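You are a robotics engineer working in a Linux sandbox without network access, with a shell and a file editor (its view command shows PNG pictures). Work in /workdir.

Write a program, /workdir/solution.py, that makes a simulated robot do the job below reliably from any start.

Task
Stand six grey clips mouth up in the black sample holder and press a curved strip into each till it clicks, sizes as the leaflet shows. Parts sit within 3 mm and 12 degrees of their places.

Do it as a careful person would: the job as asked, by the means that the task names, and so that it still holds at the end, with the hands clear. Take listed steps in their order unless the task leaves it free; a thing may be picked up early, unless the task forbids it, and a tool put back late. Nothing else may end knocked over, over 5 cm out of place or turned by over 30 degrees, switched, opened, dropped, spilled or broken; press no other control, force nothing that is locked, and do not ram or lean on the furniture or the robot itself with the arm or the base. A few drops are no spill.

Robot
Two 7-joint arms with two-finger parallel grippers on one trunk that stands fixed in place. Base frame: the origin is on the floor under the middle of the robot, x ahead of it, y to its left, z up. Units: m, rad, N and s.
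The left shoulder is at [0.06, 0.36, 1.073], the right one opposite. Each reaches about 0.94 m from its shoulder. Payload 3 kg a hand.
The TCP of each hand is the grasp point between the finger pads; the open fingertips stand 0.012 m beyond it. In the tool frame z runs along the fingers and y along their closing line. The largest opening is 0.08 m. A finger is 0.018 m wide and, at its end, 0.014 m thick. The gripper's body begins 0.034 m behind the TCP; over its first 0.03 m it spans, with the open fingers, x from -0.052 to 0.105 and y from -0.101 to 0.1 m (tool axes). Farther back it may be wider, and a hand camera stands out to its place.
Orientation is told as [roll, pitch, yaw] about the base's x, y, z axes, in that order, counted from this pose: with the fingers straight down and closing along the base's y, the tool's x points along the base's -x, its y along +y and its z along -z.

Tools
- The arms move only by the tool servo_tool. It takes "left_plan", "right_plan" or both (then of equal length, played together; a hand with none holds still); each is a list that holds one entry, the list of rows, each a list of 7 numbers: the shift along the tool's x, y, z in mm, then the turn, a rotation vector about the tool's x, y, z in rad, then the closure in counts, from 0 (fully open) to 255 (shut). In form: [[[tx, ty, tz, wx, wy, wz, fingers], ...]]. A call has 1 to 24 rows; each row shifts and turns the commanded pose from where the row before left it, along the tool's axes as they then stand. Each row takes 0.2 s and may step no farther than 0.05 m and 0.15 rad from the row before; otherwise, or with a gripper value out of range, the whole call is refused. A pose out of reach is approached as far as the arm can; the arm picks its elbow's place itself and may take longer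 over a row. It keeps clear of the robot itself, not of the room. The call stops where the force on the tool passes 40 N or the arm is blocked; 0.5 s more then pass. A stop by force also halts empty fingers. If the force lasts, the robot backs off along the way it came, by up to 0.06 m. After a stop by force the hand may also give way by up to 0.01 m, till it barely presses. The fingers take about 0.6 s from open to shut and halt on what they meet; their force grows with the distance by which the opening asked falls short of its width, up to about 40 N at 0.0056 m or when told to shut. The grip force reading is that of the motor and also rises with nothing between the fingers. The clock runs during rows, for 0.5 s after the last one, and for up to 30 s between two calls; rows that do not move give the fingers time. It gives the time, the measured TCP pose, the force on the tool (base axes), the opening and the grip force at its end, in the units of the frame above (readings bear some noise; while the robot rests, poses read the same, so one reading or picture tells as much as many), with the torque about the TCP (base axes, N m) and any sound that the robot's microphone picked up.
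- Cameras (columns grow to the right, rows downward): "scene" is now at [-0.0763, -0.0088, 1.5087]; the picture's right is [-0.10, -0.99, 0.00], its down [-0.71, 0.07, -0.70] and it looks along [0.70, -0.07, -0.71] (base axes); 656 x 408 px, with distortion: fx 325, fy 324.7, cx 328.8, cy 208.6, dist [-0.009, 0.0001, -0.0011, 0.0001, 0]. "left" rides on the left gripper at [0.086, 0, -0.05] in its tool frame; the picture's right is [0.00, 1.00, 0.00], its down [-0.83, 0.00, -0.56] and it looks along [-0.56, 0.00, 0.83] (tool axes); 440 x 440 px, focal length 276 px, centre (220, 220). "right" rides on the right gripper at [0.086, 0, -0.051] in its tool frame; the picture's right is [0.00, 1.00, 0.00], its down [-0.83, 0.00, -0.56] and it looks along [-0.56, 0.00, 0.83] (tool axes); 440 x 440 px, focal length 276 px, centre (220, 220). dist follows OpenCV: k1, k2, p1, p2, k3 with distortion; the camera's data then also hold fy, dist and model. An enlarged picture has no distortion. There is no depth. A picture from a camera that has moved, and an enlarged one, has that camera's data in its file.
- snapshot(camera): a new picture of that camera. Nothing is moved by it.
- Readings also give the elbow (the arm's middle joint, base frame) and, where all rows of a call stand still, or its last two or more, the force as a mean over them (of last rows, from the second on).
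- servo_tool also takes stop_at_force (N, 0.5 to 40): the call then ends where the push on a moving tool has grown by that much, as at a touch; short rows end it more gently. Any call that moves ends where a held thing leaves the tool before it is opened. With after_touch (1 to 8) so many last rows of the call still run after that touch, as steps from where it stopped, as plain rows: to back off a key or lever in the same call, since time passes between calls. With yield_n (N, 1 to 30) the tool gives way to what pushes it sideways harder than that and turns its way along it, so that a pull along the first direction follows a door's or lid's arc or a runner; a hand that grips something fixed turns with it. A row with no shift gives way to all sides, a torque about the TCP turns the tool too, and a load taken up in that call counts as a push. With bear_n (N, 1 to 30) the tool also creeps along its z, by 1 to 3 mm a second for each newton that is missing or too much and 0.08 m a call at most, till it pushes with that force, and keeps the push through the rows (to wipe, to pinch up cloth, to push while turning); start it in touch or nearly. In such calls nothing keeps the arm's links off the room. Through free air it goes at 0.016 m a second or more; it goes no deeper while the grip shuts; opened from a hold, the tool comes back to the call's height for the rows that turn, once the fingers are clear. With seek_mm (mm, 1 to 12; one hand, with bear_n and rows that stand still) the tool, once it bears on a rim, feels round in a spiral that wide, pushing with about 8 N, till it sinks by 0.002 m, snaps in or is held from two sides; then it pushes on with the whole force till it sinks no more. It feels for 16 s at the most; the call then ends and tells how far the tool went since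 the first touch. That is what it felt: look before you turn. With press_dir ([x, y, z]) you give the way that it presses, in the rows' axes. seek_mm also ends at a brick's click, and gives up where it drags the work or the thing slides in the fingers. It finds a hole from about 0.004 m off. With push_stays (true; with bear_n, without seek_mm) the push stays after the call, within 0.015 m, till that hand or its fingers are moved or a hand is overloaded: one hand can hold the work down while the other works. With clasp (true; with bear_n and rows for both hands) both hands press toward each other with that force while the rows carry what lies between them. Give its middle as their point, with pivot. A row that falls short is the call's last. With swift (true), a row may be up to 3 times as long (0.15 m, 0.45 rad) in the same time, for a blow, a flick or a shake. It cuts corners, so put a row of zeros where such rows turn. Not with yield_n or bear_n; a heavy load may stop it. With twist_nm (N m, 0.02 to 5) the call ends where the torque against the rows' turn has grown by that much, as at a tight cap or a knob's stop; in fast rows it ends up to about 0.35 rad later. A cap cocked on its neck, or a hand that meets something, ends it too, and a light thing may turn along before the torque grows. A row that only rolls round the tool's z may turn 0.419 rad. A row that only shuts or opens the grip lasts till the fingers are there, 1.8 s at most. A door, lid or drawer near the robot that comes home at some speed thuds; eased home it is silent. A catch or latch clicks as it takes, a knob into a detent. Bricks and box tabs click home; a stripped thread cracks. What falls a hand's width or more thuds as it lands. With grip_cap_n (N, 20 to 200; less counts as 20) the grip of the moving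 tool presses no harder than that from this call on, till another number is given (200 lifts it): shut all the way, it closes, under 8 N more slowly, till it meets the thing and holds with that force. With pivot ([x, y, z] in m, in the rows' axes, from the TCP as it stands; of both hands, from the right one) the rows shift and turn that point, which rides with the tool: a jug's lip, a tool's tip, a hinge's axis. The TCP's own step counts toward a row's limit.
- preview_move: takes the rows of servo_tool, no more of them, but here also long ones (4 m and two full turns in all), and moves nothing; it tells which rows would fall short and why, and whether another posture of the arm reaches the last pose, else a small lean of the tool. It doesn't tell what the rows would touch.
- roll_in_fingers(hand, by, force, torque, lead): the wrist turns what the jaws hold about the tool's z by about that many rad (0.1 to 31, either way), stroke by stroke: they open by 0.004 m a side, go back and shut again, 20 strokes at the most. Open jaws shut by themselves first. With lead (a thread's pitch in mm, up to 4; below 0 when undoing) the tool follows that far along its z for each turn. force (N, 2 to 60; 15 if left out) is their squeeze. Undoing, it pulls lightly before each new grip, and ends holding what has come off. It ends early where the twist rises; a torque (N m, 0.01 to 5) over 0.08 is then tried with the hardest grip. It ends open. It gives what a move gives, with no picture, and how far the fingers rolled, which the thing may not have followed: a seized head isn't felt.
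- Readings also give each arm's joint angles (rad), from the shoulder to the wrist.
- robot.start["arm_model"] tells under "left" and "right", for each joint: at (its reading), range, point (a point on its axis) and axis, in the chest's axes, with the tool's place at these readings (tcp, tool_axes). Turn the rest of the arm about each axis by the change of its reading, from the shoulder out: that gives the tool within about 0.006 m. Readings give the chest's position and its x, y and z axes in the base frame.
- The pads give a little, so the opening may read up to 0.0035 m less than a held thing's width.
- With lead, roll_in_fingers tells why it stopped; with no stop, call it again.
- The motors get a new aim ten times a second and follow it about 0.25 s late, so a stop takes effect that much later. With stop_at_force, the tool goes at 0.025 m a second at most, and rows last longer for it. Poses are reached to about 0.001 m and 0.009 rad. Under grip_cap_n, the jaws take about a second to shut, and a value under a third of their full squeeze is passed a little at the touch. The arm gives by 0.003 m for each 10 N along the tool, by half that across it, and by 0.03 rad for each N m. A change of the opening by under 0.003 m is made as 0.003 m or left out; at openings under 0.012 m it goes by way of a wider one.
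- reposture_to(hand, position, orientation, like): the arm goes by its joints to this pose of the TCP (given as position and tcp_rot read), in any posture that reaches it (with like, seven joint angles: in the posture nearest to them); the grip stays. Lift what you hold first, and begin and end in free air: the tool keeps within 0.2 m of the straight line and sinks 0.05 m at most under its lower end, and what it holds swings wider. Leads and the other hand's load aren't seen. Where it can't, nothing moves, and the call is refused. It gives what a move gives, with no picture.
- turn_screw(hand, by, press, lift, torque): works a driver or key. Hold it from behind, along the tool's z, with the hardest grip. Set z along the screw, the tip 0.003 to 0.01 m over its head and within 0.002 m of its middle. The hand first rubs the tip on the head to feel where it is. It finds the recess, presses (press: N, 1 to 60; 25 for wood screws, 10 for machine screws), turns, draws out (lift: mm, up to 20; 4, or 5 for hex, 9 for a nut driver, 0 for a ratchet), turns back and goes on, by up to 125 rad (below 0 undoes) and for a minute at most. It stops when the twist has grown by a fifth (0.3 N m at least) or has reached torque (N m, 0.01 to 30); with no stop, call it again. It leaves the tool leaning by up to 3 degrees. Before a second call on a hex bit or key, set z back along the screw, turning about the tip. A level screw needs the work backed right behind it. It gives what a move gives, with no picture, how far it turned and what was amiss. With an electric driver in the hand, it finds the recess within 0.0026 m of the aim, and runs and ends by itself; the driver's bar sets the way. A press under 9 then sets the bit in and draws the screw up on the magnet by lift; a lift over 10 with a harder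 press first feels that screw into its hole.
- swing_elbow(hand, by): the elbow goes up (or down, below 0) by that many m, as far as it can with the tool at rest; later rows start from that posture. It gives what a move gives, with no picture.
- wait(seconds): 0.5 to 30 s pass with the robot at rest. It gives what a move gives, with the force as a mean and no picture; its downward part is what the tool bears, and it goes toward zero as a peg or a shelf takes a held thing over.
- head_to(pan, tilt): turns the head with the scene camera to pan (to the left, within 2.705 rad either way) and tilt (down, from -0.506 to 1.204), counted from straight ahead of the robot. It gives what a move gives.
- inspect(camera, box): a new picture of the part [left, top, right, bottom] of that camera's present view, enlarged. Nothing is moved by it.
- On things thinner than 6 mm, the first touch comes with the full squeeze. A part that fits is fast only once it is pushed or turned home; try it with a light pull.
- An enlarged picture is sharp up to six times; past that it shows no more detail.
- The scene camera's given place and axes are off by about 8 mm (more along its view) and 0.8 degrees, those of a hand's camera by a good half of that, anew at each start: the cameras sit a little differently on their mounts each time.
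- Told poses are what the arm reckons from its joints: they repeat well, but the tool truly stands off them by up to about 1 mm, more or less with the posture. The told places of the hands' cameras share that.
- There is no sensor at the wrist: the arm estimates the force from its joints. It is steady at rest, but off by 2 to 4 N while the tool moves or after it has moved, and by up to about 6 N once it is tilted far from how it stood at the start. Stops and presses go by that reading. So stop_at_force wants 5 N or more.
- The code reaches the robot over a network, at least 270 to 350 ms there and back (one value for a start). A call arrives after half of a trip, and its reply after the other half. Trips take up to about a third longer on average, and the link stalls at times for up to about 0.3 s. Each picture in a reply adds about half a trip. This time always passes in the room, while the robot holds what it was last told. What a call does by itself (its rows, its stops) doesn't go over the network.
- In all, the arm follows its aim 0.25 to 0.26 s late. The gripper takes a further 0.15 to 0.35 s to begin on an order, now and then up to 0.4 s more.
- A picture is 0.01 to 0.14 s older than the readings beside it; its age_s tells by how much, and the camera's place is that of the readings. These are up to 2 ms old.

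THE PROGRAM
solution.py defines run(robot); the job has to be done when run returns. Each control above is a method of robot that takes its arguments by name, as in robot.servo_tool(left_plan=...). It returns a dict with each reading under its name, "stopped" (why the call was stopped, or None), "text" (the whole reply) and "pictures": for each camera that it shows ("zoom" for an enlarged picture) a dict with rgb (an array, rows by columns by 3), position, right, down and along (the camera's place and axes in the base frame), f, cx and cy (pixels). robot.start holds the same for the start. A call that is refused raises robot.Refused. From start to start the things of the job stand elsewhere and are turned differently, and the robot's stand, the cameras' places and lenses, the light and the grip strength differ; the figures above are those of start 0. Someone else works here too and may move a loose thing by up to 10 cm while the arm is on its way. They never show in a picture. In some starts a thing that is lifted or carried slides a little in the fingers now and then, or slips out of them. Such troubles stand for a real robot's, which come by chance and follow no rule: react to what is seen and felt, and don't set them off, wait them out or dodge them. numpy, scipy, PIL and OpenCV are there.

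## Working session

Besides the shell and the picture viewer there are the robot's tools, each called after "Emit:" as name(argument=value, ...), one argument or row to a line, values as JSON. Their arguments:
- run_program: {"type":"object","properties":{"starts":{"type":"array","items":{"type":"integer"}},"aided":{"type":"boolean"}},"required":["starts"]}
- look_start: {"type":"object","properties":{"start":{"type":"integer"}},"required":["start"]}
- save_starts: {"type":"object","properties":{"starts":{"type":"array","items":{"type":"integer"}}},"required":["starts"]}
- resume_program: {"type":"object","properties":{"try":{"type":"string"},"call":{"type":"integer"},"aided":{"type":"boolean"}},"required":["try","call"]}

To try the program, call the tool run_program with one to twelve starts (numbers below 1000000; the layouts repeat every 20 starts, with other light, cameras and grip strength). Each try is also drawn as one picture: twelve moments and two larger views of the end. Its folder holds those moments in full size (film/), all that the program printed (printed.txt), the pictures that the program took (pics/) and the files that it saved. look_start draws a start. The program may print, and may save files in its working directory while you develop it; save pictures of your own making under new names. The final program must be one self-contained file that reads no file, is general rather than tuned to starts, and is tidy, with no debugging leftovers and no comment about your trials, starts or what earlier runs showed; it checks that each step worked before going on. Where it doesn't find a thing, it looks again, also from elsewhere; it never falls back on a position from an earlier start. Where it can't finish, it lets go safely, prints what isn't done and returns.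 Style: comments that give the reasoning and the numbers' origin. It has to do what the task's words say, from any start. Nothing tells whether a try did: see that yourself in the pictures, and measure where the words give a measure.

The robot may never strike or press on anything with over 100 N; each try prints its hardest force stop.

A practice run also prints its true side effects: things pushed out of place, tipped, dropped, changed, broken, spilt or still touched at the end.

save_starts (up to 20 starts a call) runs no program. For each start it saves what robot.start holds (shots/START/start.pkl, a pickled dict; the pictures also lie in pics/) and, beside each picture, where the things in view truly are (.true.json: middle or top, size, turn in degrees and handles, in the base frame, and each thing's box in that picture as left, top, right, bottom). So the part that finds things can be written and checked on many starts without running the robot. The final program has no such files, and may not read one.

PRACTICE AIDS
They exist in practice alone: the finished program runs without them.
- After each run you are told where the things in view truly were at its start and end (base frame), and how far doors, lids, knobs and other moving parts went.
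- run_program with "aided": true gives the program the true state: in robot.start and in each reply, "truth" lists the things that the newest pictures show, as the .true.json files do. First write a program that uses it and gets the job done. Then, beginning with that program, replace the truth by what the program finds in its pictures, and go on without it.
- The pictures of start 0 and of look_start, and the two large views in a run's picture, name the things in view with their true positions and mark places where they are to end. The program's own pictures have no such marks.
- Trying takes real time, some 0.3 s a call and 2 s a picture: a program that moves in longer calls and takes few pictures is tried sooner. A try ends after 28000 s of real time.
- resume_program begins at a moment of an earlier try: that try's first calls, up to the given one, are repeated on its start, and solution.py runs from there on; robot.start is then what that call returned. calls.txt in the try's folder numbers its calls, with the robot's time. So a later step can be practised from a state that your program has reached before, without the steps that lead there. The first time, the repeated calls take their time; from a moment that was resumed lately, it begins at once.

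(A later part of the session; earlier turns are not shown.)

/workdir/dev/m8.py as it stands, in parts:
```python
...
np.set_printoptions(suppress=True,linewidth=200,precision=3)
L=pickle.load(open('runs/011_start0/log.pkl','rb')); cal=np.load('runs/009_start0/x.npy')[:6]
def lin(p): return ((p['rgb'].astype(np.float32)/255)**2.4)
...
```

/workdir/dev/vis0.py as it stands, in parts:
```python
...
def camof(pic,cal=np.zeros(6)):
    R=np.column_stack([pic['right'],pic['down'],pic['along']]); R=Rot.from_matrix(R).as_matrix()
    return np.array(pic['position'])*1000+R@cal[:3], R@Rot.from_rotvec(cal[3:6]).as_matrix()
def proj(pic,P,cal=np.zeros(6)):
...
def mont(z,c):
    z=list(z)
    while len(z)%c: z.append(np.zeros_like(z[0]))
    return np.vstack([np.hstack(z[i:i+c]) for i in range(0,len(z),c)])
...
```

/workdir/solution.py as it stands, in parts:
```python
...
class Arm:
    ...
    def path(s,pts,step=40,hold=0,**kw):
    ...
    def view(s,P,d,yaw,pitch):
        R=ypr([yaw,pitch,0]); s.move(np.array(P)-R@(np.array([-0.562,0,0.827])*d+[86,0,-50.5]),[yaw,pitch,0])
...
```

View /workdir/pics/m.png

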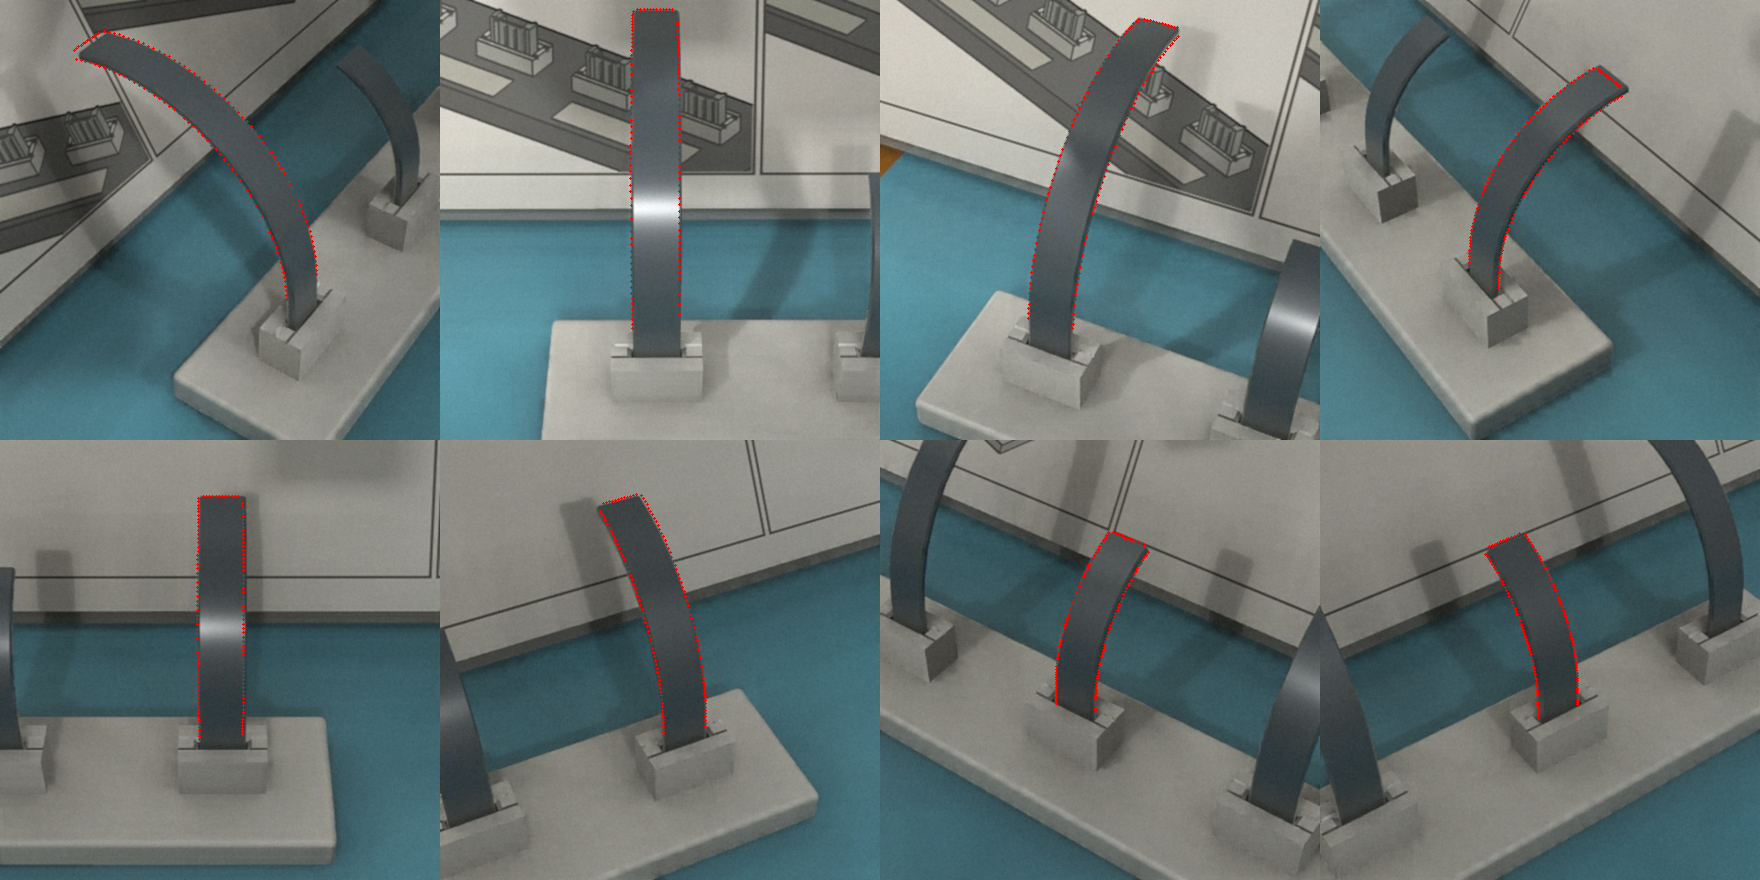

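```bash
mkdir -p /workdir/src; cd /workdir; cat > src/a_geometry.py <<'E'
import itertools

import cv2
import numpy as np
from scipy.spatial.transform import Rotation

UP = np.array([0.0, 0.0, 1.0])


class Trouble(Exception):
    """A step has failed in a way that its own retries cannot mend."""


# ---------------------------------------------------------------------------
# Poses: 4 x 4 matrices
# ---------------------------------------------------------------------------

def pose(position=(0, 0, 0), rotation=np.eye(3)):
    frame = np.eye(4)
    frame[:3, :3], frame[:3, 3] = rotation, position
    return frame


def turn(x=0.0, y=0.0, z=0.0):
    """The rotation matrix of a rotation vector in degrees."""
    return cv2.Rodrigues(np.radians(np.array([x, y, z], float)))[0]


def inverse(frame):
    return pose(-frame[:3, 3] @ frame[:3, :3], frame[:3, :3].T)


def apply(frame, points):
    return np.asarray(points, float) @ frame[:3, :3].T + frame[:3, 3]


def nudged(frame, change):
    """The frame shifted along and turned about its own axes by six numbers."""
    return frame @ pose(change[:3], turn(*change[3:]))


def difference(frame, other):
    """The six numbers that nudge frame onto other."""
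    change = inverse(frame) @ other
    return np.r_[change[:3, 3], Rotation.from_matrix(change[:3, :3]).as_rotvec(degrees=True)]


def unit(vectors):
    return vectors / np.maximum(np.linalg.norm(vectors, axis=-1, keepdims=True), 1e-9)


def heading(vector):
    return np.degrees(np.arctan2(vector[1], vector[0]))


def wrapped(angle):
    return (angle + 180) % 360 - 180


def boxes(*spans):
    """Boxes given as (x0, x1, y0, y1, z0, z1), as an array of low and high corners."""
    return np.sort(np.array(spans, float).reshape(-1, 3, 2), axis=2).transpose(0, 2, 1)


def box_distance(points, solid):
    """Each point's distance from the nearest box; below zero inside one."""
    gap = np.maximum(solid[None, :, 0] - points[:, None], points[:, None] - solid[None, :, 1])
    return (np.linalg.norm(np.maximum(gap, 0), axis=2) + np.minimum(gap.max(2), 0)).min(1)


def in_sight(points, eye, solid):
    """Which points are seen from the eye past the boxes (the slab test)."""
    ray = unit(eye - points)
    slowness = 1 / np.where(abs(ray) < 1e-9, 1e-9, ray)[:, None]
    low, high = ((solid[None, :, side] - points[:, None]) * slowness for side in (0, 1))
    enters = np.maximum(np.minimum(low, high).max(2), 0)
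    return (np.maximum(low, high).min(2) - enters < 0.03).all(1)


def robust_solve(residuals, start, spread, noise, rounds=3):
    """Gauss-Newton with Cauchy weights. The unknowns are tied to zero by their spread."""
    values, spread = np.array(start, float), np.asarray(spread, float)
    steps = np.eye(len(values)) * 0.01
    for _ in range(rounds):
        errors = residuals(values)
        slopes = np.column_stack([(residuals(values + step) - errors) / 0.01 for step in steps])
        scale = max(noise, 1.5 * np.median(abs(errors)))
        weighted = slopes.T / (scale ** 2 + errors ** 2)
        values -= np.linalg.solve(weighted @ slopes + np.diag(spread ** -2),
                                  weighted @ errors + values / spread ** 2)
    return values


E
cat > src/b_shapes.py <<'E'
# ---------------------------------------------------------------------------
# The parts' shapes, measured in enlarged pictures from several sides
# ---------------------------------------------------------------------------

class BoxShape:
    """A part made of boxes, with points and tangents along its sharp edges."""

    def __init__(self, solid, spacing, extra_edges=None):
        self.solid = solid
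        points, tangents = [], []
        for (low, high), axis in itertools.product(solid, range(3)):
            count = max(1, int((high[axis] - low[axis]) / spacing))
            along = low[axis] + (high[axis] - low[axis]) * (np.arange(count) + 0.5) / count
            for corner in itertools.product(*zip(np.delete(low, axis), np.delete(high, axis))):
                points.append(np.insert(np.tile(corner, (count, 1)), axis, along, axis=1))
                tangents.append(np.tile(np.eye(3)[axis], (count, 1)))
        points, tangents = np.vstack(points), np.vstack(tangents)
        # An edge is sharp where one or three of the four quarters round it are filled.
        filled = sum(box_distance(points + 0.07 * (a * np.roll(tangents, 1, 1) + b * np.roll(tangents, 2, 1)),
                                  solid) < 0 for a in (-1, 1) for b in (-1, 1))
        self.points, self.tangents = points[filled % 2 == 1], tangents[filled % 2 == 1]

    def edges(self, eye):
        seen = in_sight(self.points, eye, self.solid)
        return self.points[seen], self.tangents[seen]


class StripShape:
    """A straight foot and an arc. The origin is at the foot's end, z runs up it, the arc bends to +x."""

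    WIDTH, THICKNESS, STRAIGHT, BEVEL = 7.0, 1.2, 12.0, 0.25

    def __init__(self, name, radius, sweep):
        self.name, self.radius = name, radius
        self.length = self.STRAIGHT + radius * np.radians(sweep)
        middle, _, _ = self.profile(np.linspace(0, self.length, 25))
        self.points = np.vstack([middle + [0, side * self.WIDTH / 2, 0] for side in (-1, 1)])

    def profile(self, lengths):
        """The middle line's points, tangents and outward normals at lengths from the foot."""
        bend = np.maximum(lengths - self.STRAIGHT, 0) / self.radius
        sin, cos, zero = np.sin(bend), np.cos(bend), np.zeros_like(bend)
        return (np.c_[self.radius * (1 - cos), zero, np.minimum(lengths, self.STRAIGHT) + self.radius * sin],
                np.c_[sin, zero, cos], np.c_[-cos, zero, sin])

    def edges(self, eye):
        """The outline from the eye: the outermost corners of each cross section and of both ends."""
        half_width, half_thick, across = self.WIDTH / 2, self.THICKNESS / 2, np.array([0.0, 1.0, 0.0])
        middle, tangent, normal = self.profile(np.arange(0.6, self.length - 0.5, 0.5))
        corners = np.array([(a * (half_width - cut), b * (half_thick - self.BEVEL + cut))
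                            for a in (-1, 1) for b in (-1, 1) for cut in (0, self.BEVEL)])
        section = corners[None, :, :1] * across + corners[None, :, 1:] * normal[:, None]
        sideways = np.einsum('ijk,ik->ij', section, np.cross(tangent, eye - middle))
        rows = np.arange(len(middle))
        points = [middle + section[rows, pick(sideways, axis=1)] for pick in (np.argmin, np.argmax)]
        tangents = [tangent, tangent]
        for end, way, face, outward in zip(*self.profile(np.array([0, self.length])), (-1, 1)):
            side = -np.sign((eye - end) @ face) * np.sign((eye - end) @ way * outward)
            points.append(end + side * half_thick * face + np.outer(np.linspace(-2.8, 2.8, 16), across))
            tangents.append(np.tile(across, (16, 1)))
        return np.vstack(points), np.vstack(tangents)


def mirrored(*spans):
    return [span for x0, x1, *rest in spans for span in ((x0, x1, *rest), (-x1, -x0, *rest))]


# The clip: x along its length, z from foot to mouth, the slotted face towards -y.
CLIP_SIZE = np.array([14.4, 4.4, 13.9])
CLIP_SOLID = boxes(
    *mirrored((5.87, 7.2, -2.2, 2.2, 0, 13.9),           # end posts
              (3.85, 4.6, -1.72, 1.72, 0.46, 13.26),     # guides of the strip
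              (4.6, 5.87, -1.63, 1.63, 0.09, 1.35),      # bridges between them
              (4.6, 5.87, -1.63, 1.63, 12.38, 13.64),
              (2.17, 3.85, -1.72, -0.95, 1.85, 11.87)),  # outer ribs
    (-1.23, 1.23, -1.72, -0.95, 1.85, 11.87),            # middle rib
    (-3.85, 3.85, -1.72, -0.95, 11.87, 13.11),           # bars over and under the slots
    (-3.85, 3.85, -1.72, -0.95, 1.37, 1.85),
    (-3.85, 3.85, -1.72, 1.72, 0.57, 1.37),              # floor
    (-3.85, 3.85, 0.95, 1.72, 4.62, 9.68))               # band across the back
CLIP = BoxShape(CLIP_SOLID, 0.5)
STRIPS = [StripShape('short', 22.5, 66), StripShape('medium', 27.7, 80), StripShape('long', 33.8, 98)]

# A socket's rim, with the origin on the plate under its middle and y along the row.
SOCKET_HEIGHT = 5.8
SOCKET = BoxShape(boxes((-5.6, 5.6, -10.6, 10.6, 0, SOCKET_HEIGHT)), 0.7)


E
cat > src/c_vision.py <<'E'
# ---------------------------------------------------------------------------
# Pictures, and fitting shapes to their edges
# ---------------------------------------------------------------------------

GAMMA = 2.6  # undoing this tone curve puts a blurred edge's steepest point on the true edge


class Picture:
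    """A picture and its camera's frame. blockers are the (frame, boxes) that may stand in its view."""

    def __init__(self, shot, mount=np.zeros(6), blockers=()):
        axes = Rotation.from_matrix(np.column_stack([shot['right'], shot['down'], shot['along']]))
        self.told = pose(1000 * np.array(shot['position']), axes.as_matrix())
        self.frame = nudged(self.told, mount)
        self.focal, self.centre = shot['f'], np.array([shot['cx'], shot['cy']]) - 0.5
        self.rgb = np.asarray(shot['rgb'], np.float32)
        self.blockers = list(blockers)

    @property
    def eye(self):
        return self.frame[:3, 3]

    def project(self, points, frame=None):
        local = apply(inverse(self.frame if frame is None else frame), points)
        return self.centre + self.focal * local[..., :2] / np.maximum(local[..., 2:], 1.0)

    def on_plane(self, pixels, height):
        """Where the pixels' rays meet the level plane at this height."""
        flat = (np.asarray(pixels, float) - self.centre) / self.focal
        rays = np.concatenate([flat, np.ones_like(flat[..., :1])], -1) @ self.frame[:3, :3].T
        return self.eye + rays * (height - self.eye[2]) / rays[..., 2:]

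    def contains(self, pixels, margin):
        return ((pixels >= margin) & (pixels < np.array(self.rgb.shape[1::-1]) - margin)).all(-1)

    def sample(self, pixels):
        pixels = pixels.astype(np.float32)
        return cv2.remap(self.rgb, pixels[..., 0], pixels[..., 1], cv2.INTER_CUBIC,
                         borderMode=cv2.BORDER_REPLICATE)

    def outline(self, shape, frame, blockers=()):
        """The shape's visible edge points (in its own frame), their pixels and the edges' normals there."""
        points, tangents = shape.edges(apply(inverse(frame), self.eye))
        world = apply(frame, points)
        pixels = self.project(world)
        seen = self.contains(pixels, 4)
        for place, solid in [*self.blockers, *blockers]:
            seen &= in_sight(apply(inverse(place), world), apply(inverse(place), self.eye), solid)
        along = unit(self.project(apply(frame, points + 0.1 * tangents)) - pixels)
        return points[seen], pixels[seen], np.c_[-along[:, 1], along[:, 0]][seen]

    def find_edges(self, pixels, normals, reach):
        """The offset along each normal to the likeliest edge within reach, and its slope in grey levels a pixel."""
        if not len(pixels):
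            return np.zeros(0), np.zeros(0)
        offsets = np.arange(-np.ceil(reach) - 2.5, np.ceil(reach) + 2.6, 0.5)
        line = pixels[:, None] + offsets[:, None] * normals[:, None]
        sideways = np.c_[-normals[:, 1], normals[:, 0]][:, None]
        profile = np.maximum(sum(self.sample(line + k * sideways) for k in (-1.5, -0.5, 0.5, 1.5)) / 4, 1)
        slope = np.linalg.norm(profile[:, 2:] - profile[:, :-2], axis=2) / np.sqrt(3)
        offsets, rows = offsets[1:-1], np.arange(len(pixels))[:, None]
        peak = (slope >= np.roll(slope, 1, 1)) & (slope >= np.roll(slope, -1, 1)) & (abs(offsets) <= reach)
        merit = peak * np.sqrt(slope) * np.exp(-(offsets / reach) ** 2)
        best = np.clip(np.argmax(merit, 1), 3, len(offsets) - 4)[:, None]
        # The edge's exact place is the centroid of the slope's crest in linear light.
        light = (profile / 255) ** GAMMA
        crest = (light[:, 2:] - light[:, :-2])[rows, best + np.arange(-3, 4)]
        crest = (crest * crest[:, 3:4] / (light[rows, best + 1] + 0.01)).sum(2)
        crest = np.maximum(crest - 0.4 * crest.max(1, keepdims=True), 0) + 1e-12
        found = (crest * offsets[best + np.arange(-3, 4)]).sum(1) / crest.sum(1)
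        return found, (slope * peak)[rows, best][:, 0]


def fit(shape, frame, pictures, spread, reaches=(6, 4, 2.5, 2), blockers=(), guess=None):
    """Move the shape from guess onto the pictures' edges, tied to frame by the spread (mm, degrees)."""
    change = np.zeros(6) if guess is None else difference(frame, guess)
    for reach in reaches:
        matches = []
        for picture in pictures:
            points, pixels, normals = picture.outline(shape, nudged(frame, change), blockers)
            offsets, slopes = picture.find_edges(pixels, normals, reach)
            good = slopes > 2.5  # above the grain
            matches.append((picture, points[good], (pixels + offsets[:, None] * normals)[good], normals[good]))
        if sum(len(match[1]) for match in matches) < 12:
            break

        def residuals(values):
            place = nudged(frame, values)
            return np.concatenate([((picture.project(apply(place, points)) - found) * normals).sum(1)
                                   for picture, points, found, normals in matches])

        change = robust_solve(residuals, change, spread, 0.5, rounds=2)
    return nudged(frame, change)


def support(shape, frame, pictures, blockers=()):
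    """The share of the shape's visible edges that the pictures show within a pixel."""
    hits = []
    for picture in pictures:
        _, pixels, normals = picture.outline(shape, frame, blockers)
        offsets, slopes = picture.find_edges(pixels, normals, 2)
        hits.append(np.clip(slopes / 3 - 0.5, 0, 1) * (abs(offsets) < 1))
    hits = np.concatenate(hits)
    return hits.sum() / max(len(hits), 20)


def edge_maps(picture, shrink):
    """Edge strength across each of eight directions, levelled so that faint edges count too."""
    small = cv2.GaussianBlur(cv2.resize(picture.rgb, None, fx=1 / shrink, fy=1 / shrink,
                                        interpolation=cv2.INTER_AREA), (0, 0), 0.6)
    dx, dy = (cv2.Sobel(small, -1, *order, scale=1 / 8) for order in ((1, 0), (0, 1)))
    across = np.array([np.sqrt(((dx * np.cos(angle) + dy * np.sin(angle)) ** 2).mean(2))
                       for angle in np.arange(8) * np.pi / 8], np.float32)
    along = np.roll(across, 4, axis=0)
    return (across ** 2 - along ** 2) / (across ** 2 + along ** 2 + 3.0 ** 2)


def search(shape, frames, picture, radius, blockers=(), shrink=2):
    """Slide each frame's outline over the picture by up to radius mm. Gives (score, frame), best first.

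    The frames move level, so a resting part stays on its support.
    """
    depth = np.linalg.norm(frames[0][:3, 3] - picture.eye)
    span = int(radius * picture.focal / depth / shrink) + 1
    maps = np.pad(edge_maps(picture, shrink), ((0, 0), (span, span + 1), (span, span + 1)))
    windows = np.lib.stride_tricks.sliding_window_view(maps, (2 * span + 1,) * 2, axis=(1, 2))
    results = []
    for frame in frames:
        _, pixels, normals = picture.outline(shape, frame, blockers)
        if len(pixels) < 20:
            continue
        column, row = np.round((pixels + 0.5) / shrink - 0.5).astype(int).T
        direction = np.round(np.arctan2(normals[:, 1], normals[:, 0]) * 8 / np.pi).astype(int) % 8
        scores = windows[direction, row, column].mean(0)
        shift = (np.array(np.unravel_index(np.argmax(scores), scores.shape))[::-1] - span) * shrink
        middle = apply(frame, shape.points.mean(0))
        moved = picture.on_plane(picture.project(middle) + shift, middle[2]) - middle
        results.append((scores.max(), pose(moved) @ frame))
    return sorted(results, key=lambda result: -result[0])


E
cat > src/d_arm.py <<'E'
# ---------------------------------------------------------------------------
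# The arm
# ---------------------------------------------------------------------------

FINGERS_DOWN = np.diag([-1.0, 1.0, -1.0])
FULL_OPENING, FINGERTIP = 80.0, 12.0


def tool_pose(position, angles):
    """The tool at (yaw, pitch, roll). At yaw 0 its camera is nearest the robot; pitch lifts the camera."""
    yaw, pitch, roll = angles
    return pose(position, turn(z=yaw) @ turn(x=roll, y=pitch) @ FINGERS_DOWN)


def tool_angles(frame, near_yaw):
    """The angles of tool_pose, with the yaw counted on from near_yaw."""
    rotation = frame[:3, :3] @ FINGERS_DOWN
    _, _, z, w = Rotation.from_matrix(rotation).as_quat()
    yaw = near_yaw + wrapped(np.degrees(2 * np.arctan2(z, w)) - near_yaw)
    roll, pitch, _ = Rotation.from_matrix(turn(z=-yaw) @ rotation).as_rotvec(degrees=True)
    return np.array([yaw, pitch, roll])


def finger_boxes(opening):
    half = opening / 2
    return boxes(*[(-9, 9, side * half, side * (half + 15), -9, FINGERTIP) for side in (-1, 1)],
                 *[(-10.5, 10.5, side * half, side * (half + 26), -34, -9) for side in (-1, 1)])


class Arm:
    """Moves one hand in base coordinates and takes its camera's pictures."""

    def __init__(self, robot, side):
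        self.robot, self.side = robot, side
        self._read(robot.start)
        # Rows add to the commanded pose, so it is kept here beside the measured one.
        self.position, self.angles = self.tool[:3, 3].copy(), tool_angles(self.tool, 0)
        self.closure = 0.0
        self.camera = inverse(self.tool) @ Picture(robot.start['pictures'][side]).told
        self.focal = robot.start['pictures'][side]['f']
        self.mount = np.zeros(6)  # how the camera truly sits, from its told place

    def _read(self, reply):
        self.reply = reply
        self.tool = pose(1000 * np.array(reply[self.side + '_position']),
                         Rotation.from_euler('xyz', reply[self.side + '_tcp_rot']).as_matrix() @ FINGERS_DOWN)
        self.opening = 1000 * reply[self.side + '_width']
        self.force = np.array(reply[self.side + '_ft_force'])

    def _send(self, rows, **options):
        rows = [[*map(float, row), self.closure] for row in rows]
        self._read(self.robot.servo_tool(**{self.side + '_plan': [rows]}, **options))
        return self.reply['stopped']

    def follow(self, waypoints, step=30.0, **options):
        """Go straight through (position, angles) waypoints. Gives the reason if the arm was stopped."""
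        stations = [(self.position, self.angles)]
        for position, angles in waypoints:
            here, turned = stations[-1]
            shift, swing = np.asarray(position, float) - here, np.asarray(angles, float) - turned
            count = int(max(1, np.ceil(np.linalg.norm(shift) / step), np.ceil(np.linalg.norm(swing) / 7.5)))
            stations += [(here + shift * k / count, turned + swing * k / count) for k in range(1, count + 1)]
        for first in range(0, len(stations) - 1, 24):
            leg = stations[first:first + 25]
            frames = [tool_pose(*station) for station in leg]
            rows = np.array([difference(a, b) for a, b in zip(frames, frames[1:])])
            stopped = self._send(np.c_[rows[:, :3], np.radians(rows[:, 3:])], **options)
            self.position, self.angles = leg[-1]
            if stopped and 'on the row\'s line' in stopped and np.allclose(leg[0][1], leg[-1][1]):
                way = unit(leg[-1][0] - leg[0][0])
                self.position = leg[0][0] + way * ((self.tool[:3, 3] - leg[0][0]) @ way)
            elif stopped:
                self.position, self.angles = self.tool[:3, 3].copy(), tool_angles(self.tool, leg[len(leg) // 2][1][0])
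            if stopped:
                return stopped
        return None

    def move(self, position, angles=None, **options):
        return self.follow([(position, self.angles if angles is None else angles)], **options)

    def shift(self, offset, **options):
        return self.move(self.position + offset, **options)

    def set_opening(self, opening, **options):
        self.closure = float(255 * (1 - opening / FULL_OPENING))
        self._send([np.zeros(6)], **options)

    def _picture(self, shot):
        return Picture(shot, self.mount, [(self.tool, finger_boxes(self.opening))])

    def snapshot(self):
        return self._picture(self.robot.snapshot(camera=self.side)['pictures'][self.side])

    def enlarge(self, box):
        box = [int(round(side)) for side in box]
        return self._picture(self.robot.inspect(camera=self.side, box=box)['pictures']['zoom'])

    def close_up(self, point, radius):
        """An enlarged picture of what lies within radius of the point; 74 pixels is the sharp limit of six times."""
        local = apply(inverse(nudged(self.tool @ self.camera, self.mount)), point)
        half = np.clip(round(self.focal * radius / local[2]), 37, 220)
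        middle = np.clip(np.round(220 + self.focal * local[:2] / local[2]), half, 440 - half)
        return self.enlarge([*(middle - half), *(middle + half)])


E
cat > dev/dbg.py <<'E'
import pickle
LOG=[]
OUT=open('out.txt','w')
np.set_printoptions(suppress=True,linewidth=200,precision=2)
def say(*a): print(*a,file=OUT,flush=True)
def keep(name,pic,*drawn,**kw):
    LOG.append(dict(name=name,rgb=pic.rgb.astype(np.uint8),told=pic.told,frame=pic.frame,focal=pic.focal,centre=pic.centre,blockers=pic.blockers,
        drawn=[pic.outline(*d)[1] for d in drawn],**kw)); return pic
def save(): pickle.dump(LOG,open('log.pkl','wb'))
def extra(r): return [l for l in r['text'].split('\n') if ':' not in l or l.split(':')[0] not in r or 'ound' in l or 'click' in l]
E
cat > dev/show.py <<'E'
import sys,pickle; sys.path.insert(0,'/workdir/dev')
from vis0 import *
L=pickle.load(open(sys.argv[1]+'/log.pkl','rb')); L=[l for l in L if 'rgb' in l]
cols=int(sys.argv[2]); sel=[s for s in sys.argv[3:] if s!='-n']
ims=[]
for i,l in enumerate(L):
    if sel and not any((s==str(i)) or (':' in s and int(s.split(':')[0])<=i<int(s.split(':')[1])) or s==l['name'] for s in sel): continue
    im=np.clip(l['rgb'][...,::-1]*1.25,0,255).astype(np.uint8).copy()
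    if '-n' not in sys.argv:
        for d,c in zip(l['drawn'],((0,0,255),(0,255,0),(255,0,255),(0,255,255))):
            for u in d: cv2.circle(im,tuple(np.round(u).astype(int)),0,c,-1)
    im=cv2.rotate(im,cv2.ROTATE_180)
    im=cv2.resize(im,(440,440)) if im.shape[:2]!=(440,440) else im.copy()
    cv2.putText(im,f"{i} {l['name']}",(3,14),0,0.5,(0,255,255),1); ims.append(im)
print(len(L),len(ims))
cv2.imwrite('/workdir/pics/m.png',mont(ims[:24],cols))
E
cat > dev/e8.py <<'E'
def run(robot):
    try: go(robot)
    finally: save()
def go(robot):
    A=Arm(robot,'right'); L=Arm(robot,'left')
    A.mount=np.r_[-0.63,-3.66,3.76,np.degrees([-.0049,.0011,-.0002])]
    L.move([400,400,1050])
    def st(t): say(t,A.reply['time'],A.tool[:3,3],tool_angles(A.tool,0),round(A.opening,1),A.force,(A.reply['stopped'] or '')[:70],extra(A.reply))
    A.move([680,-200,880],[0,0,0])
    C=np.array([615.3,-60.5,740]); S=pose([710.2,-108.9,748])
    A.set_opening(24)
    A.move(C+[0,0,60],[55,0,0]); A.move(C+[0,0,19.5],step=10)
    A.set_opening(0,grip_cap_n=40); st('shut')
    held=pose([0,0,19.5],turn(y=180)@turn(z=-90))
    A.move(C+[0,0,50],step=20)
    A.move(S[:3,3]+[0,0,42],[0,0,0],step=20); A.move(S[:3,3]+[0,0,28],step=10)
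    for k in range(3):
        p=A.close_up(S[:3,3]+[0,0,11],15)
        c=search(CLIP,[A.tool@held],p,3)[0][1]; c=fit(CLIP,A.tool@held,[p],[1,1,1,3,1,1],guess=c)
        b=[(c,CLIP.solid)]
        s=search(SOCKET,[S],p,3,b)[0][1]; s=fit(SOCKET,S,[p],[2,2,1,.3,.3,.3],blockers=b,guess=s)
        keep('over',p,(CLIP,c),(SOCKET,s,b))
        say('clip',difference(A.tool@held,c),support(CLIP,c,[p]),'socket',difference(S,s),support(SOCKET,s,[p],b))
        e=(s[:3,3]-c[:3,3])*[1,1,0]; say('err',e)
        if np.linalg.norm(e)<.6: break
        A.shift(e)
    A.shift([0,0,-12],step=2,stop_at_force=6); st('down')
    A.set_opening(22); A.move(S[:3,3]+[0,0,40],step=10)
    seat=S@pose(rotation=turn(z=-90))
    p=A.close_up(S[:3,3]+[0,0,8],12); b=[(S,SOCKET.solid)]
    c=fit(CLIP,seat,[p],[1,1,1,3,2,3],blockers=b,guess=search(CLIP,[seat],p,3,b)[0][1]); keep('in',p,(CLIP,c,b)); say('seated',difference(seat,c),support(CLIP,c,[p],b))
    T=np.array([808,-145,774.]); strip=STRIPS[0]
    A.move([710,-145,820]); A.move(T+[0,0,40],[0,3,0]);  A.move(T,step=10)
    A.set_opening(0,grip_cap_n=40); st('shut')
    held=inverse(A.tool)@pose([805,A.tool[1,3],746],turn(y=3))
    A.move(T+[0,0,30],step=10)
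    A.move(S[:3,3]+[0,0,60],[0,0,0],step=20)
    foot=apply(A.tool@held,[0,0,0]); base=A.position+(S[:3,3]+[0,0,16]-foot)
    for dx,dy in ((0,0),(1,0),(2,0),(-1,0),(0,1),(0,-1),(1,1),(1,-1),(0,2),(0,0)):
        A.move(base+[dx,dy,0],step=10)
        p=A.close_up(S[:3,3]+[0,0,16],15)
        t=fit(strip,A.tool@held,[p],[1,1,1,1,3,1],guess=search(strip,[A.tool@held],p,3)[0][1])
        c=fit(CLIP,seat,[p],[1,1,1,3,2,3],blockers=b,guess=search(CLIP,[seat],p,3,b)[0][1])
        keep(f'{dx},{dy}',p,(strip,t),(CLIP,c,b))
        mouth=apply(c,[0,0,13])
        say((dx,dy),'strip',difference(A.tool@held,t),round(support(strip,t,[p]),2),'clip',difference(seat,c),round(support(CLIP,c,[p],b),2),'foot-mouth',t[:3,3]-mouth)
        z0=A.tool[2,3]
        A.shift([0,0,-16],step=2,stop_at_force=6); st('down'); say('   went',z0-A.tool[2,3])
        keep('down',A.close_up(S[:3,3]+[0,0,16],15))
        A.shift([0,0,z0-A.position[2]],step=5)
    A.shift([0,0,-16],step=2,stop_at_force=6); st('down')
    for k in range(8):
        A.shift([0,0,-1.5],step=1); st('press')
        if A.force[2]>30: break
    keep('pressed',A.close_up(S[:3,3]+[0,0,16],15))
    A.set_opening(20); st('open'); A.shift([0,0,20]); keep('end',A.close_up(S[:3,3]+[0,0,16],20))
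E
cat src/[a-d]_*.py dev/dbg.py dev/e8.py > solution.py
```

```text
(no output)
```

Emit:
run_program(
  starts=[0],
)

```text
start 0: the program ran to its end; ended at 108 s after 85 calls; force stops 0; side effects: none; picture: runs/012_start0/film.png
truly, at the start (base frame, m): upright grey clip middle [0.615, -0.061, 0.747], turned -35.0 degrees; upright grey clip middle [0.778, -0.183, 0.747], turned 175.0 degrees; upright grey clip middle [0.77, -0.33, 0.747], turned 154.0 degrees; upright grey clip middle [0.723, -0.235, 0.755], turned 146.0 degrees; upright grey clip middle [0.599, -0.03, 0.747], turned -23.0 degrees; upright grey clip middle [0.577, -0.065, 0.747], turned 138.0 degrees; short sample strip middle [0.812, -0.254, 0.762], turned -90.0 degrees; short sample strip middle [0.812, -0.146, 0.762], turned -90.0 degrees; medium sample strip middle [0.817, -0.29, 0.765], turned -90.0 degrees; medium sample strip middle [0.817, -0.182, 0.765], turned -90.0 degrees; long sample strip middle [0.825, -0.11, 0.768], turned -90.0 degrees; long sample strip middle [0.825, -0.218, 0.768], turned -90.0 degrees; white sample box right lid wing middle [0.48, 0.152, 0.741], turned to 0.0 degrees (shut 90.0, open 0.0); white sample box lid middle [0.595, 0.155, 0.741], turned to 0.0 degrees (shut 90.0, open 0.0); white sample box lid flap middle [0.595, 0.059, 0.741], turned to 0.0 degrees (shut 90.0, open 0.0); white sample box right back ear middle [0.47, 0.256, 0.741], turned to 0.0 degrees (shut 90.0, open 0.0)
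truly, at the end (base frame, m): upright grey clip middle [0.71, -0.11, 0.755], turned -90.0 degrees; upright grey clip middle [0.778, -0.183, 0.747], turned 175.0 degrees; upright grey clip middle [0.723, -0.235, 0.755], turned 146.0 degrees; upright grey clip middle [0.599, -0.03, 0.747], turned -23.0 degrees; upright grey clip middle [0.577, -0.065, 0.747], turned 138.0 degrees; short sample strip middle [0.812, -0.254, 0.762], turned -90.0 degrees; short sample strip middle [0.749, -0.161, 0.746], turned 153.0 degrees; medium sample strip middle [0.817, -0.29, 0.765], turned -90.0 degrees; medium sample strip middle [0.817, -0.182, 0.765], turned -90.0 degrees; long sample strip middle [0.825, -0.11, 0.768], turned -90.0 degrees; long sample strip middle [0.825, -0.218, 0.768], turned -90.0 degrees; white sample box lid flap middle [0.595, 0.059, 0.741], turned to 0.0 degrees (shut 90.0, open 0.0); leaflet middle [0.944, -0.23, 0.873], turned -90.0 degrees; white sample box left lid wing middle [0.71, 0.152, 0.741], turned to 0.0 degrees (shut 90.0, open 0.0); yellow packet middle [0.8, 0.152, 0.75], turned -85.0 degrees; white sample box lid middle [0.595, 0.155, 0.741], turned to 0.0 degrees (shut 90.0, open 0.0)
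truly, parts that move: white sample box right lid wing turns from 90 (shut) to 0 (open) degrees: 0 at the start, 0 to 0 on the way, 0 at the end; white sample box lid turns from 90 (shut) to 0 (open) degrees: 0 at the start, 0 to 0 on the way, 0 at the end; white sample box lid flap turns from 90 (shut) to 0 (open) degrees: 0 at the start, 0 to 0 on the way, 0 at the end; white sample box right back ear turns from 90 (shut) to 0 (open) degrees: 0 at the start, 0 to 0 on the way, 0 at the end; white sample box right side turns from 90 (shut) to 0 (open) degrees: 0 at the start, 0 to 0 on the way, 0 at the end; white sample box right front ear turns from 90 (shut) to 0 (open) degrees: -0 at the start, -0 to -0 on the way, -0 at the end; white sample box left lid wing turns from 90 (shut) to 0 (open) degrees: 0 at the start, 0 to 0 on the way, 0 at the end
```

```bash
cd /workdir; cat runs/012_start0/out.txt; python3 dev/show.py runs/012_start0 4 0:12
```

```text
shut 13.5 [615.9 -60.  759.6] [54.89  0.23  0.11] 13.6 [ 0.1 -0.2 -0.2]  []
clip [-1.31 -1.32 -0.04  0.88  0.04 -0.14] 0.8886908995837659 socket [-0.95 -0.04  0.25  0.06  1.05 -0.01] 0.9456567689106826
err [ 0.2  -1.49 -0.  ]
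clip [-1.1  -1.12  0.2   0.96  0.02  0.06] 0.8731811498344539 socket [-0.68 -0.05  0.23  0.16  1.1   0.02] 0.9594833384600819
err [-0.43  0.11 -0.  ]
down 23.3 [ 711.4 -109.8  767.2] [0.06 0.11 0.11] 13.6 [0.6 1.2 0.2] stopped in row 6 (right hand): the force on the tool changed by as muc []
seated [-0.23  0.12  0.07 -0.06  0.11 -0.08] 0.8998687351876573
shut 33.0 [ 807.9 -145.9  773.7] [ 0.12  2.98 -0.23] 6.6 [-0.6 -1.  -0.5]  []
(0, 0) strip [-1.09 -0.04  0.71 -1.52 -0.91 -1.22] 0.98 clip [-0.15  0.    0.06 -0.05  0.14 -0.07] 0.88 foot-mouth [-0.87  0.95  3.74]
down 40.7 [ 712.4 -107.8  789.7] [ 0.    0.11 -0.11] 6.6 [ 0.9  1.5 -0.7] stopped in row 5 (right hand): the force on the tool changed by as muc []
   went 2.200000000000159
(1, 0) strip [-1.21  0.75  0.29 -1.31 -2.33 -1.13] 0.96 clip [-0.27 -0.05  0.02  0.31  0.06 -0.03] 0.83 foot-mouth [0.1  1.13 3.46]
down 45.8 [ 713.4 -107.8  789.9] [ 0.    0.11 -0.17] 6.6 [0.4 1.7 0.5] stopped in row 4 (right hand): the force on the tool changed by as muc []
   went 2.099999999999909
(2, 0) strip [-1.11  0.65  0.39 -1.38 -1.25 -1.45] 0.95 clip [-0.23 -0.12  0.24  0.32  0.16  0.05] 0.9 foot-mouth [1.18 0.69 2.75]
down 50.9 [ 714.9 -108.3  789.7] [ 0.    0.11 -0.17] 6.6 [0.9 0.9 0.4] stopped in row 4 (right hand): the force on the tool changed by as muc []
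   went 1.7000000000000455
(-1, 0) strip [-1.6   0.7   0.87 -1.41 -0.52 -1.29] 0.97 clip [-0.43 -0.5   0.3  -0.04  0.18  0.07] 0.9 foot-mouth [-1.47  0.98  4.16]
down 56.2 [ 711.3 -107.9  789.7] [ 0.    0.11 -0.17] 6.6 [1.3 0.5 0.1] stopped in row 4 (right hand): the force on the tool changed by as muc []
   went 2.7000000000000455
(0, 1) strip [-1.17  0.94  0.81 -1.21 -1.3  -1.63] 0.96 clip [-0.43 -0.11  0.13  0.26  0.26  0.2 ] 0.85 foot-mouth [-1.51  2.2   3.47]
down 61.4 [ 712.6 -106.9  789.6] [ 0.    0.11 -0.17] 6.6 [1.1 0.5 0.9] stopped in row 4 (right hand): the force on the tool changed by as muc []
   went 2.0
(0, -1) strip [-1.3   0.48  1.08 -1.27 -1.31 -1.26] 0.99 clip [-0.16 -0.01  0.09 -0.19  0.18  0.03] 0.89 foot-mouth [-1.09  0.32  4.07]
down 67.6 [ 712.1 -109.4  778.5] [ 0.    0.   -0.17] 6.6 [-1.1  0.1  2.9]  []
   went 13.400000000000091
(1, 1) strip [-1.37  0.52  0.96 -1.25 -0.82 -0.27] 0.97 clip [-0.31 -0.09 -0.01 -0.21  0.24 -0.  ] 0.88 foot-mouth [-0.73  2.2   4.07]
down 73.6 [ 713.3 -106.8  789.7] [ 0.    0.11 -0.17] 6.6 [-0.6  1.  -1.1] stopped in row 5 (right hand): the force on the tool changed by as muc []
   went 2.200000000000159
(1, -1) strip [-1.38  0.53  0.38 -1.23 -1.01 -1.23] 0.98 clip [-0.16 -0.29 -0.01 -0.12  0.16 -0.09] 0.9 foot-mouth [ 0.27 -0.03  3.59]
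down 79.2 [ 713.7 -109.2  785.5] [ 0.    0.11 -0.17] 6.6 [-0.1  1.5 -0.1] stopped in row 6 (right hand): the force on the tool changed by as muc []
   went 6.5
(0, 2) strip [-1.51  1.14  0.58 -1.12 -1.29 -0.93] 0.97 clip [-0.44  0.02  0.23  0.18  0.3   0.04] 0.87 foot-mouth [-1.04  3.01  3.13]
down 84.6 [ 712.5 -106.1  789.6] [ 0.    0.11 -0.17] 6.6 [1.  1.2 0.1] stopped in row 4 (right hand): the force on the tool changed by as muc []
   went 2.0
(0, 0) strip [-1.2   0.51  0.16 -1.17 -1.4  -1.02] 0.99 clip [-0.21  0.03  0.11  0.27  0.19  0.03] 0.85 foot-mouth [-1.13  1.2   3.53]
down 89.7 [ 712.1 -107.9  789.7] [ 0.    0.11 -0.17] 6.6 [1.2 0.2 0.5] stopped in row 4 (right hand): the force on the tool changed by as muc []
   went 2.6000000000000227
down 93.3 [ 712.6 -107.7  789.9] [ 0.    0.11 -0.17] 6.6 [ 1.9  0.  -0.3] stopped in row 4 (right hand): the force on the tool changed by as muc []
press 94.6 [ 711.7 -108.4  789.5] [ 0.    0.   -0.11] 6.6 [1.4 0.2 3.3]  []
press 95.9 [ 712.1 -108.1  789.5] [ 0.    0.   -0.11] 6.6 [0.7 0.  5.1]  []
press 97.1 [ 712.7 -107.7  789.6] [ 0.   -0.11  0.  ] 6.6 [0.1 0.5 8.2]  []
press 98.4 [ 712.8 -107.7  789.6] [ 0.   -0.11  0.  ] 6.6 [-0.2  0.4  9.9]  []
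press 99.7 [ 713.  -107.6  789.6] [ 0.   -0.11  0.11] 6.6 [-1.6 -0.1 13.6]  []
press 101.2 [ 713.3 -107.5  789.8] [ 0.   -0.11  0.  ] 6.6 [-2.7 -1.1 16.8]  []
press 102.5 [ 714.3 -107.6  789.9] [ 0.   -0.29  0.  ] 6.6 [-1.6 -1.3 18.4]  []
press 103.7 [ 714.2 -107.6  789.9] [ 0.   -0.4   0.11] 6.6 [-0.9 -1.8 21.4]  []
open 106.6 [ 714.9 -107.9  789.1] [ 0.  -0.4  0. ] 19.9 [1.2 1.2 0.7]  []
25 12
```

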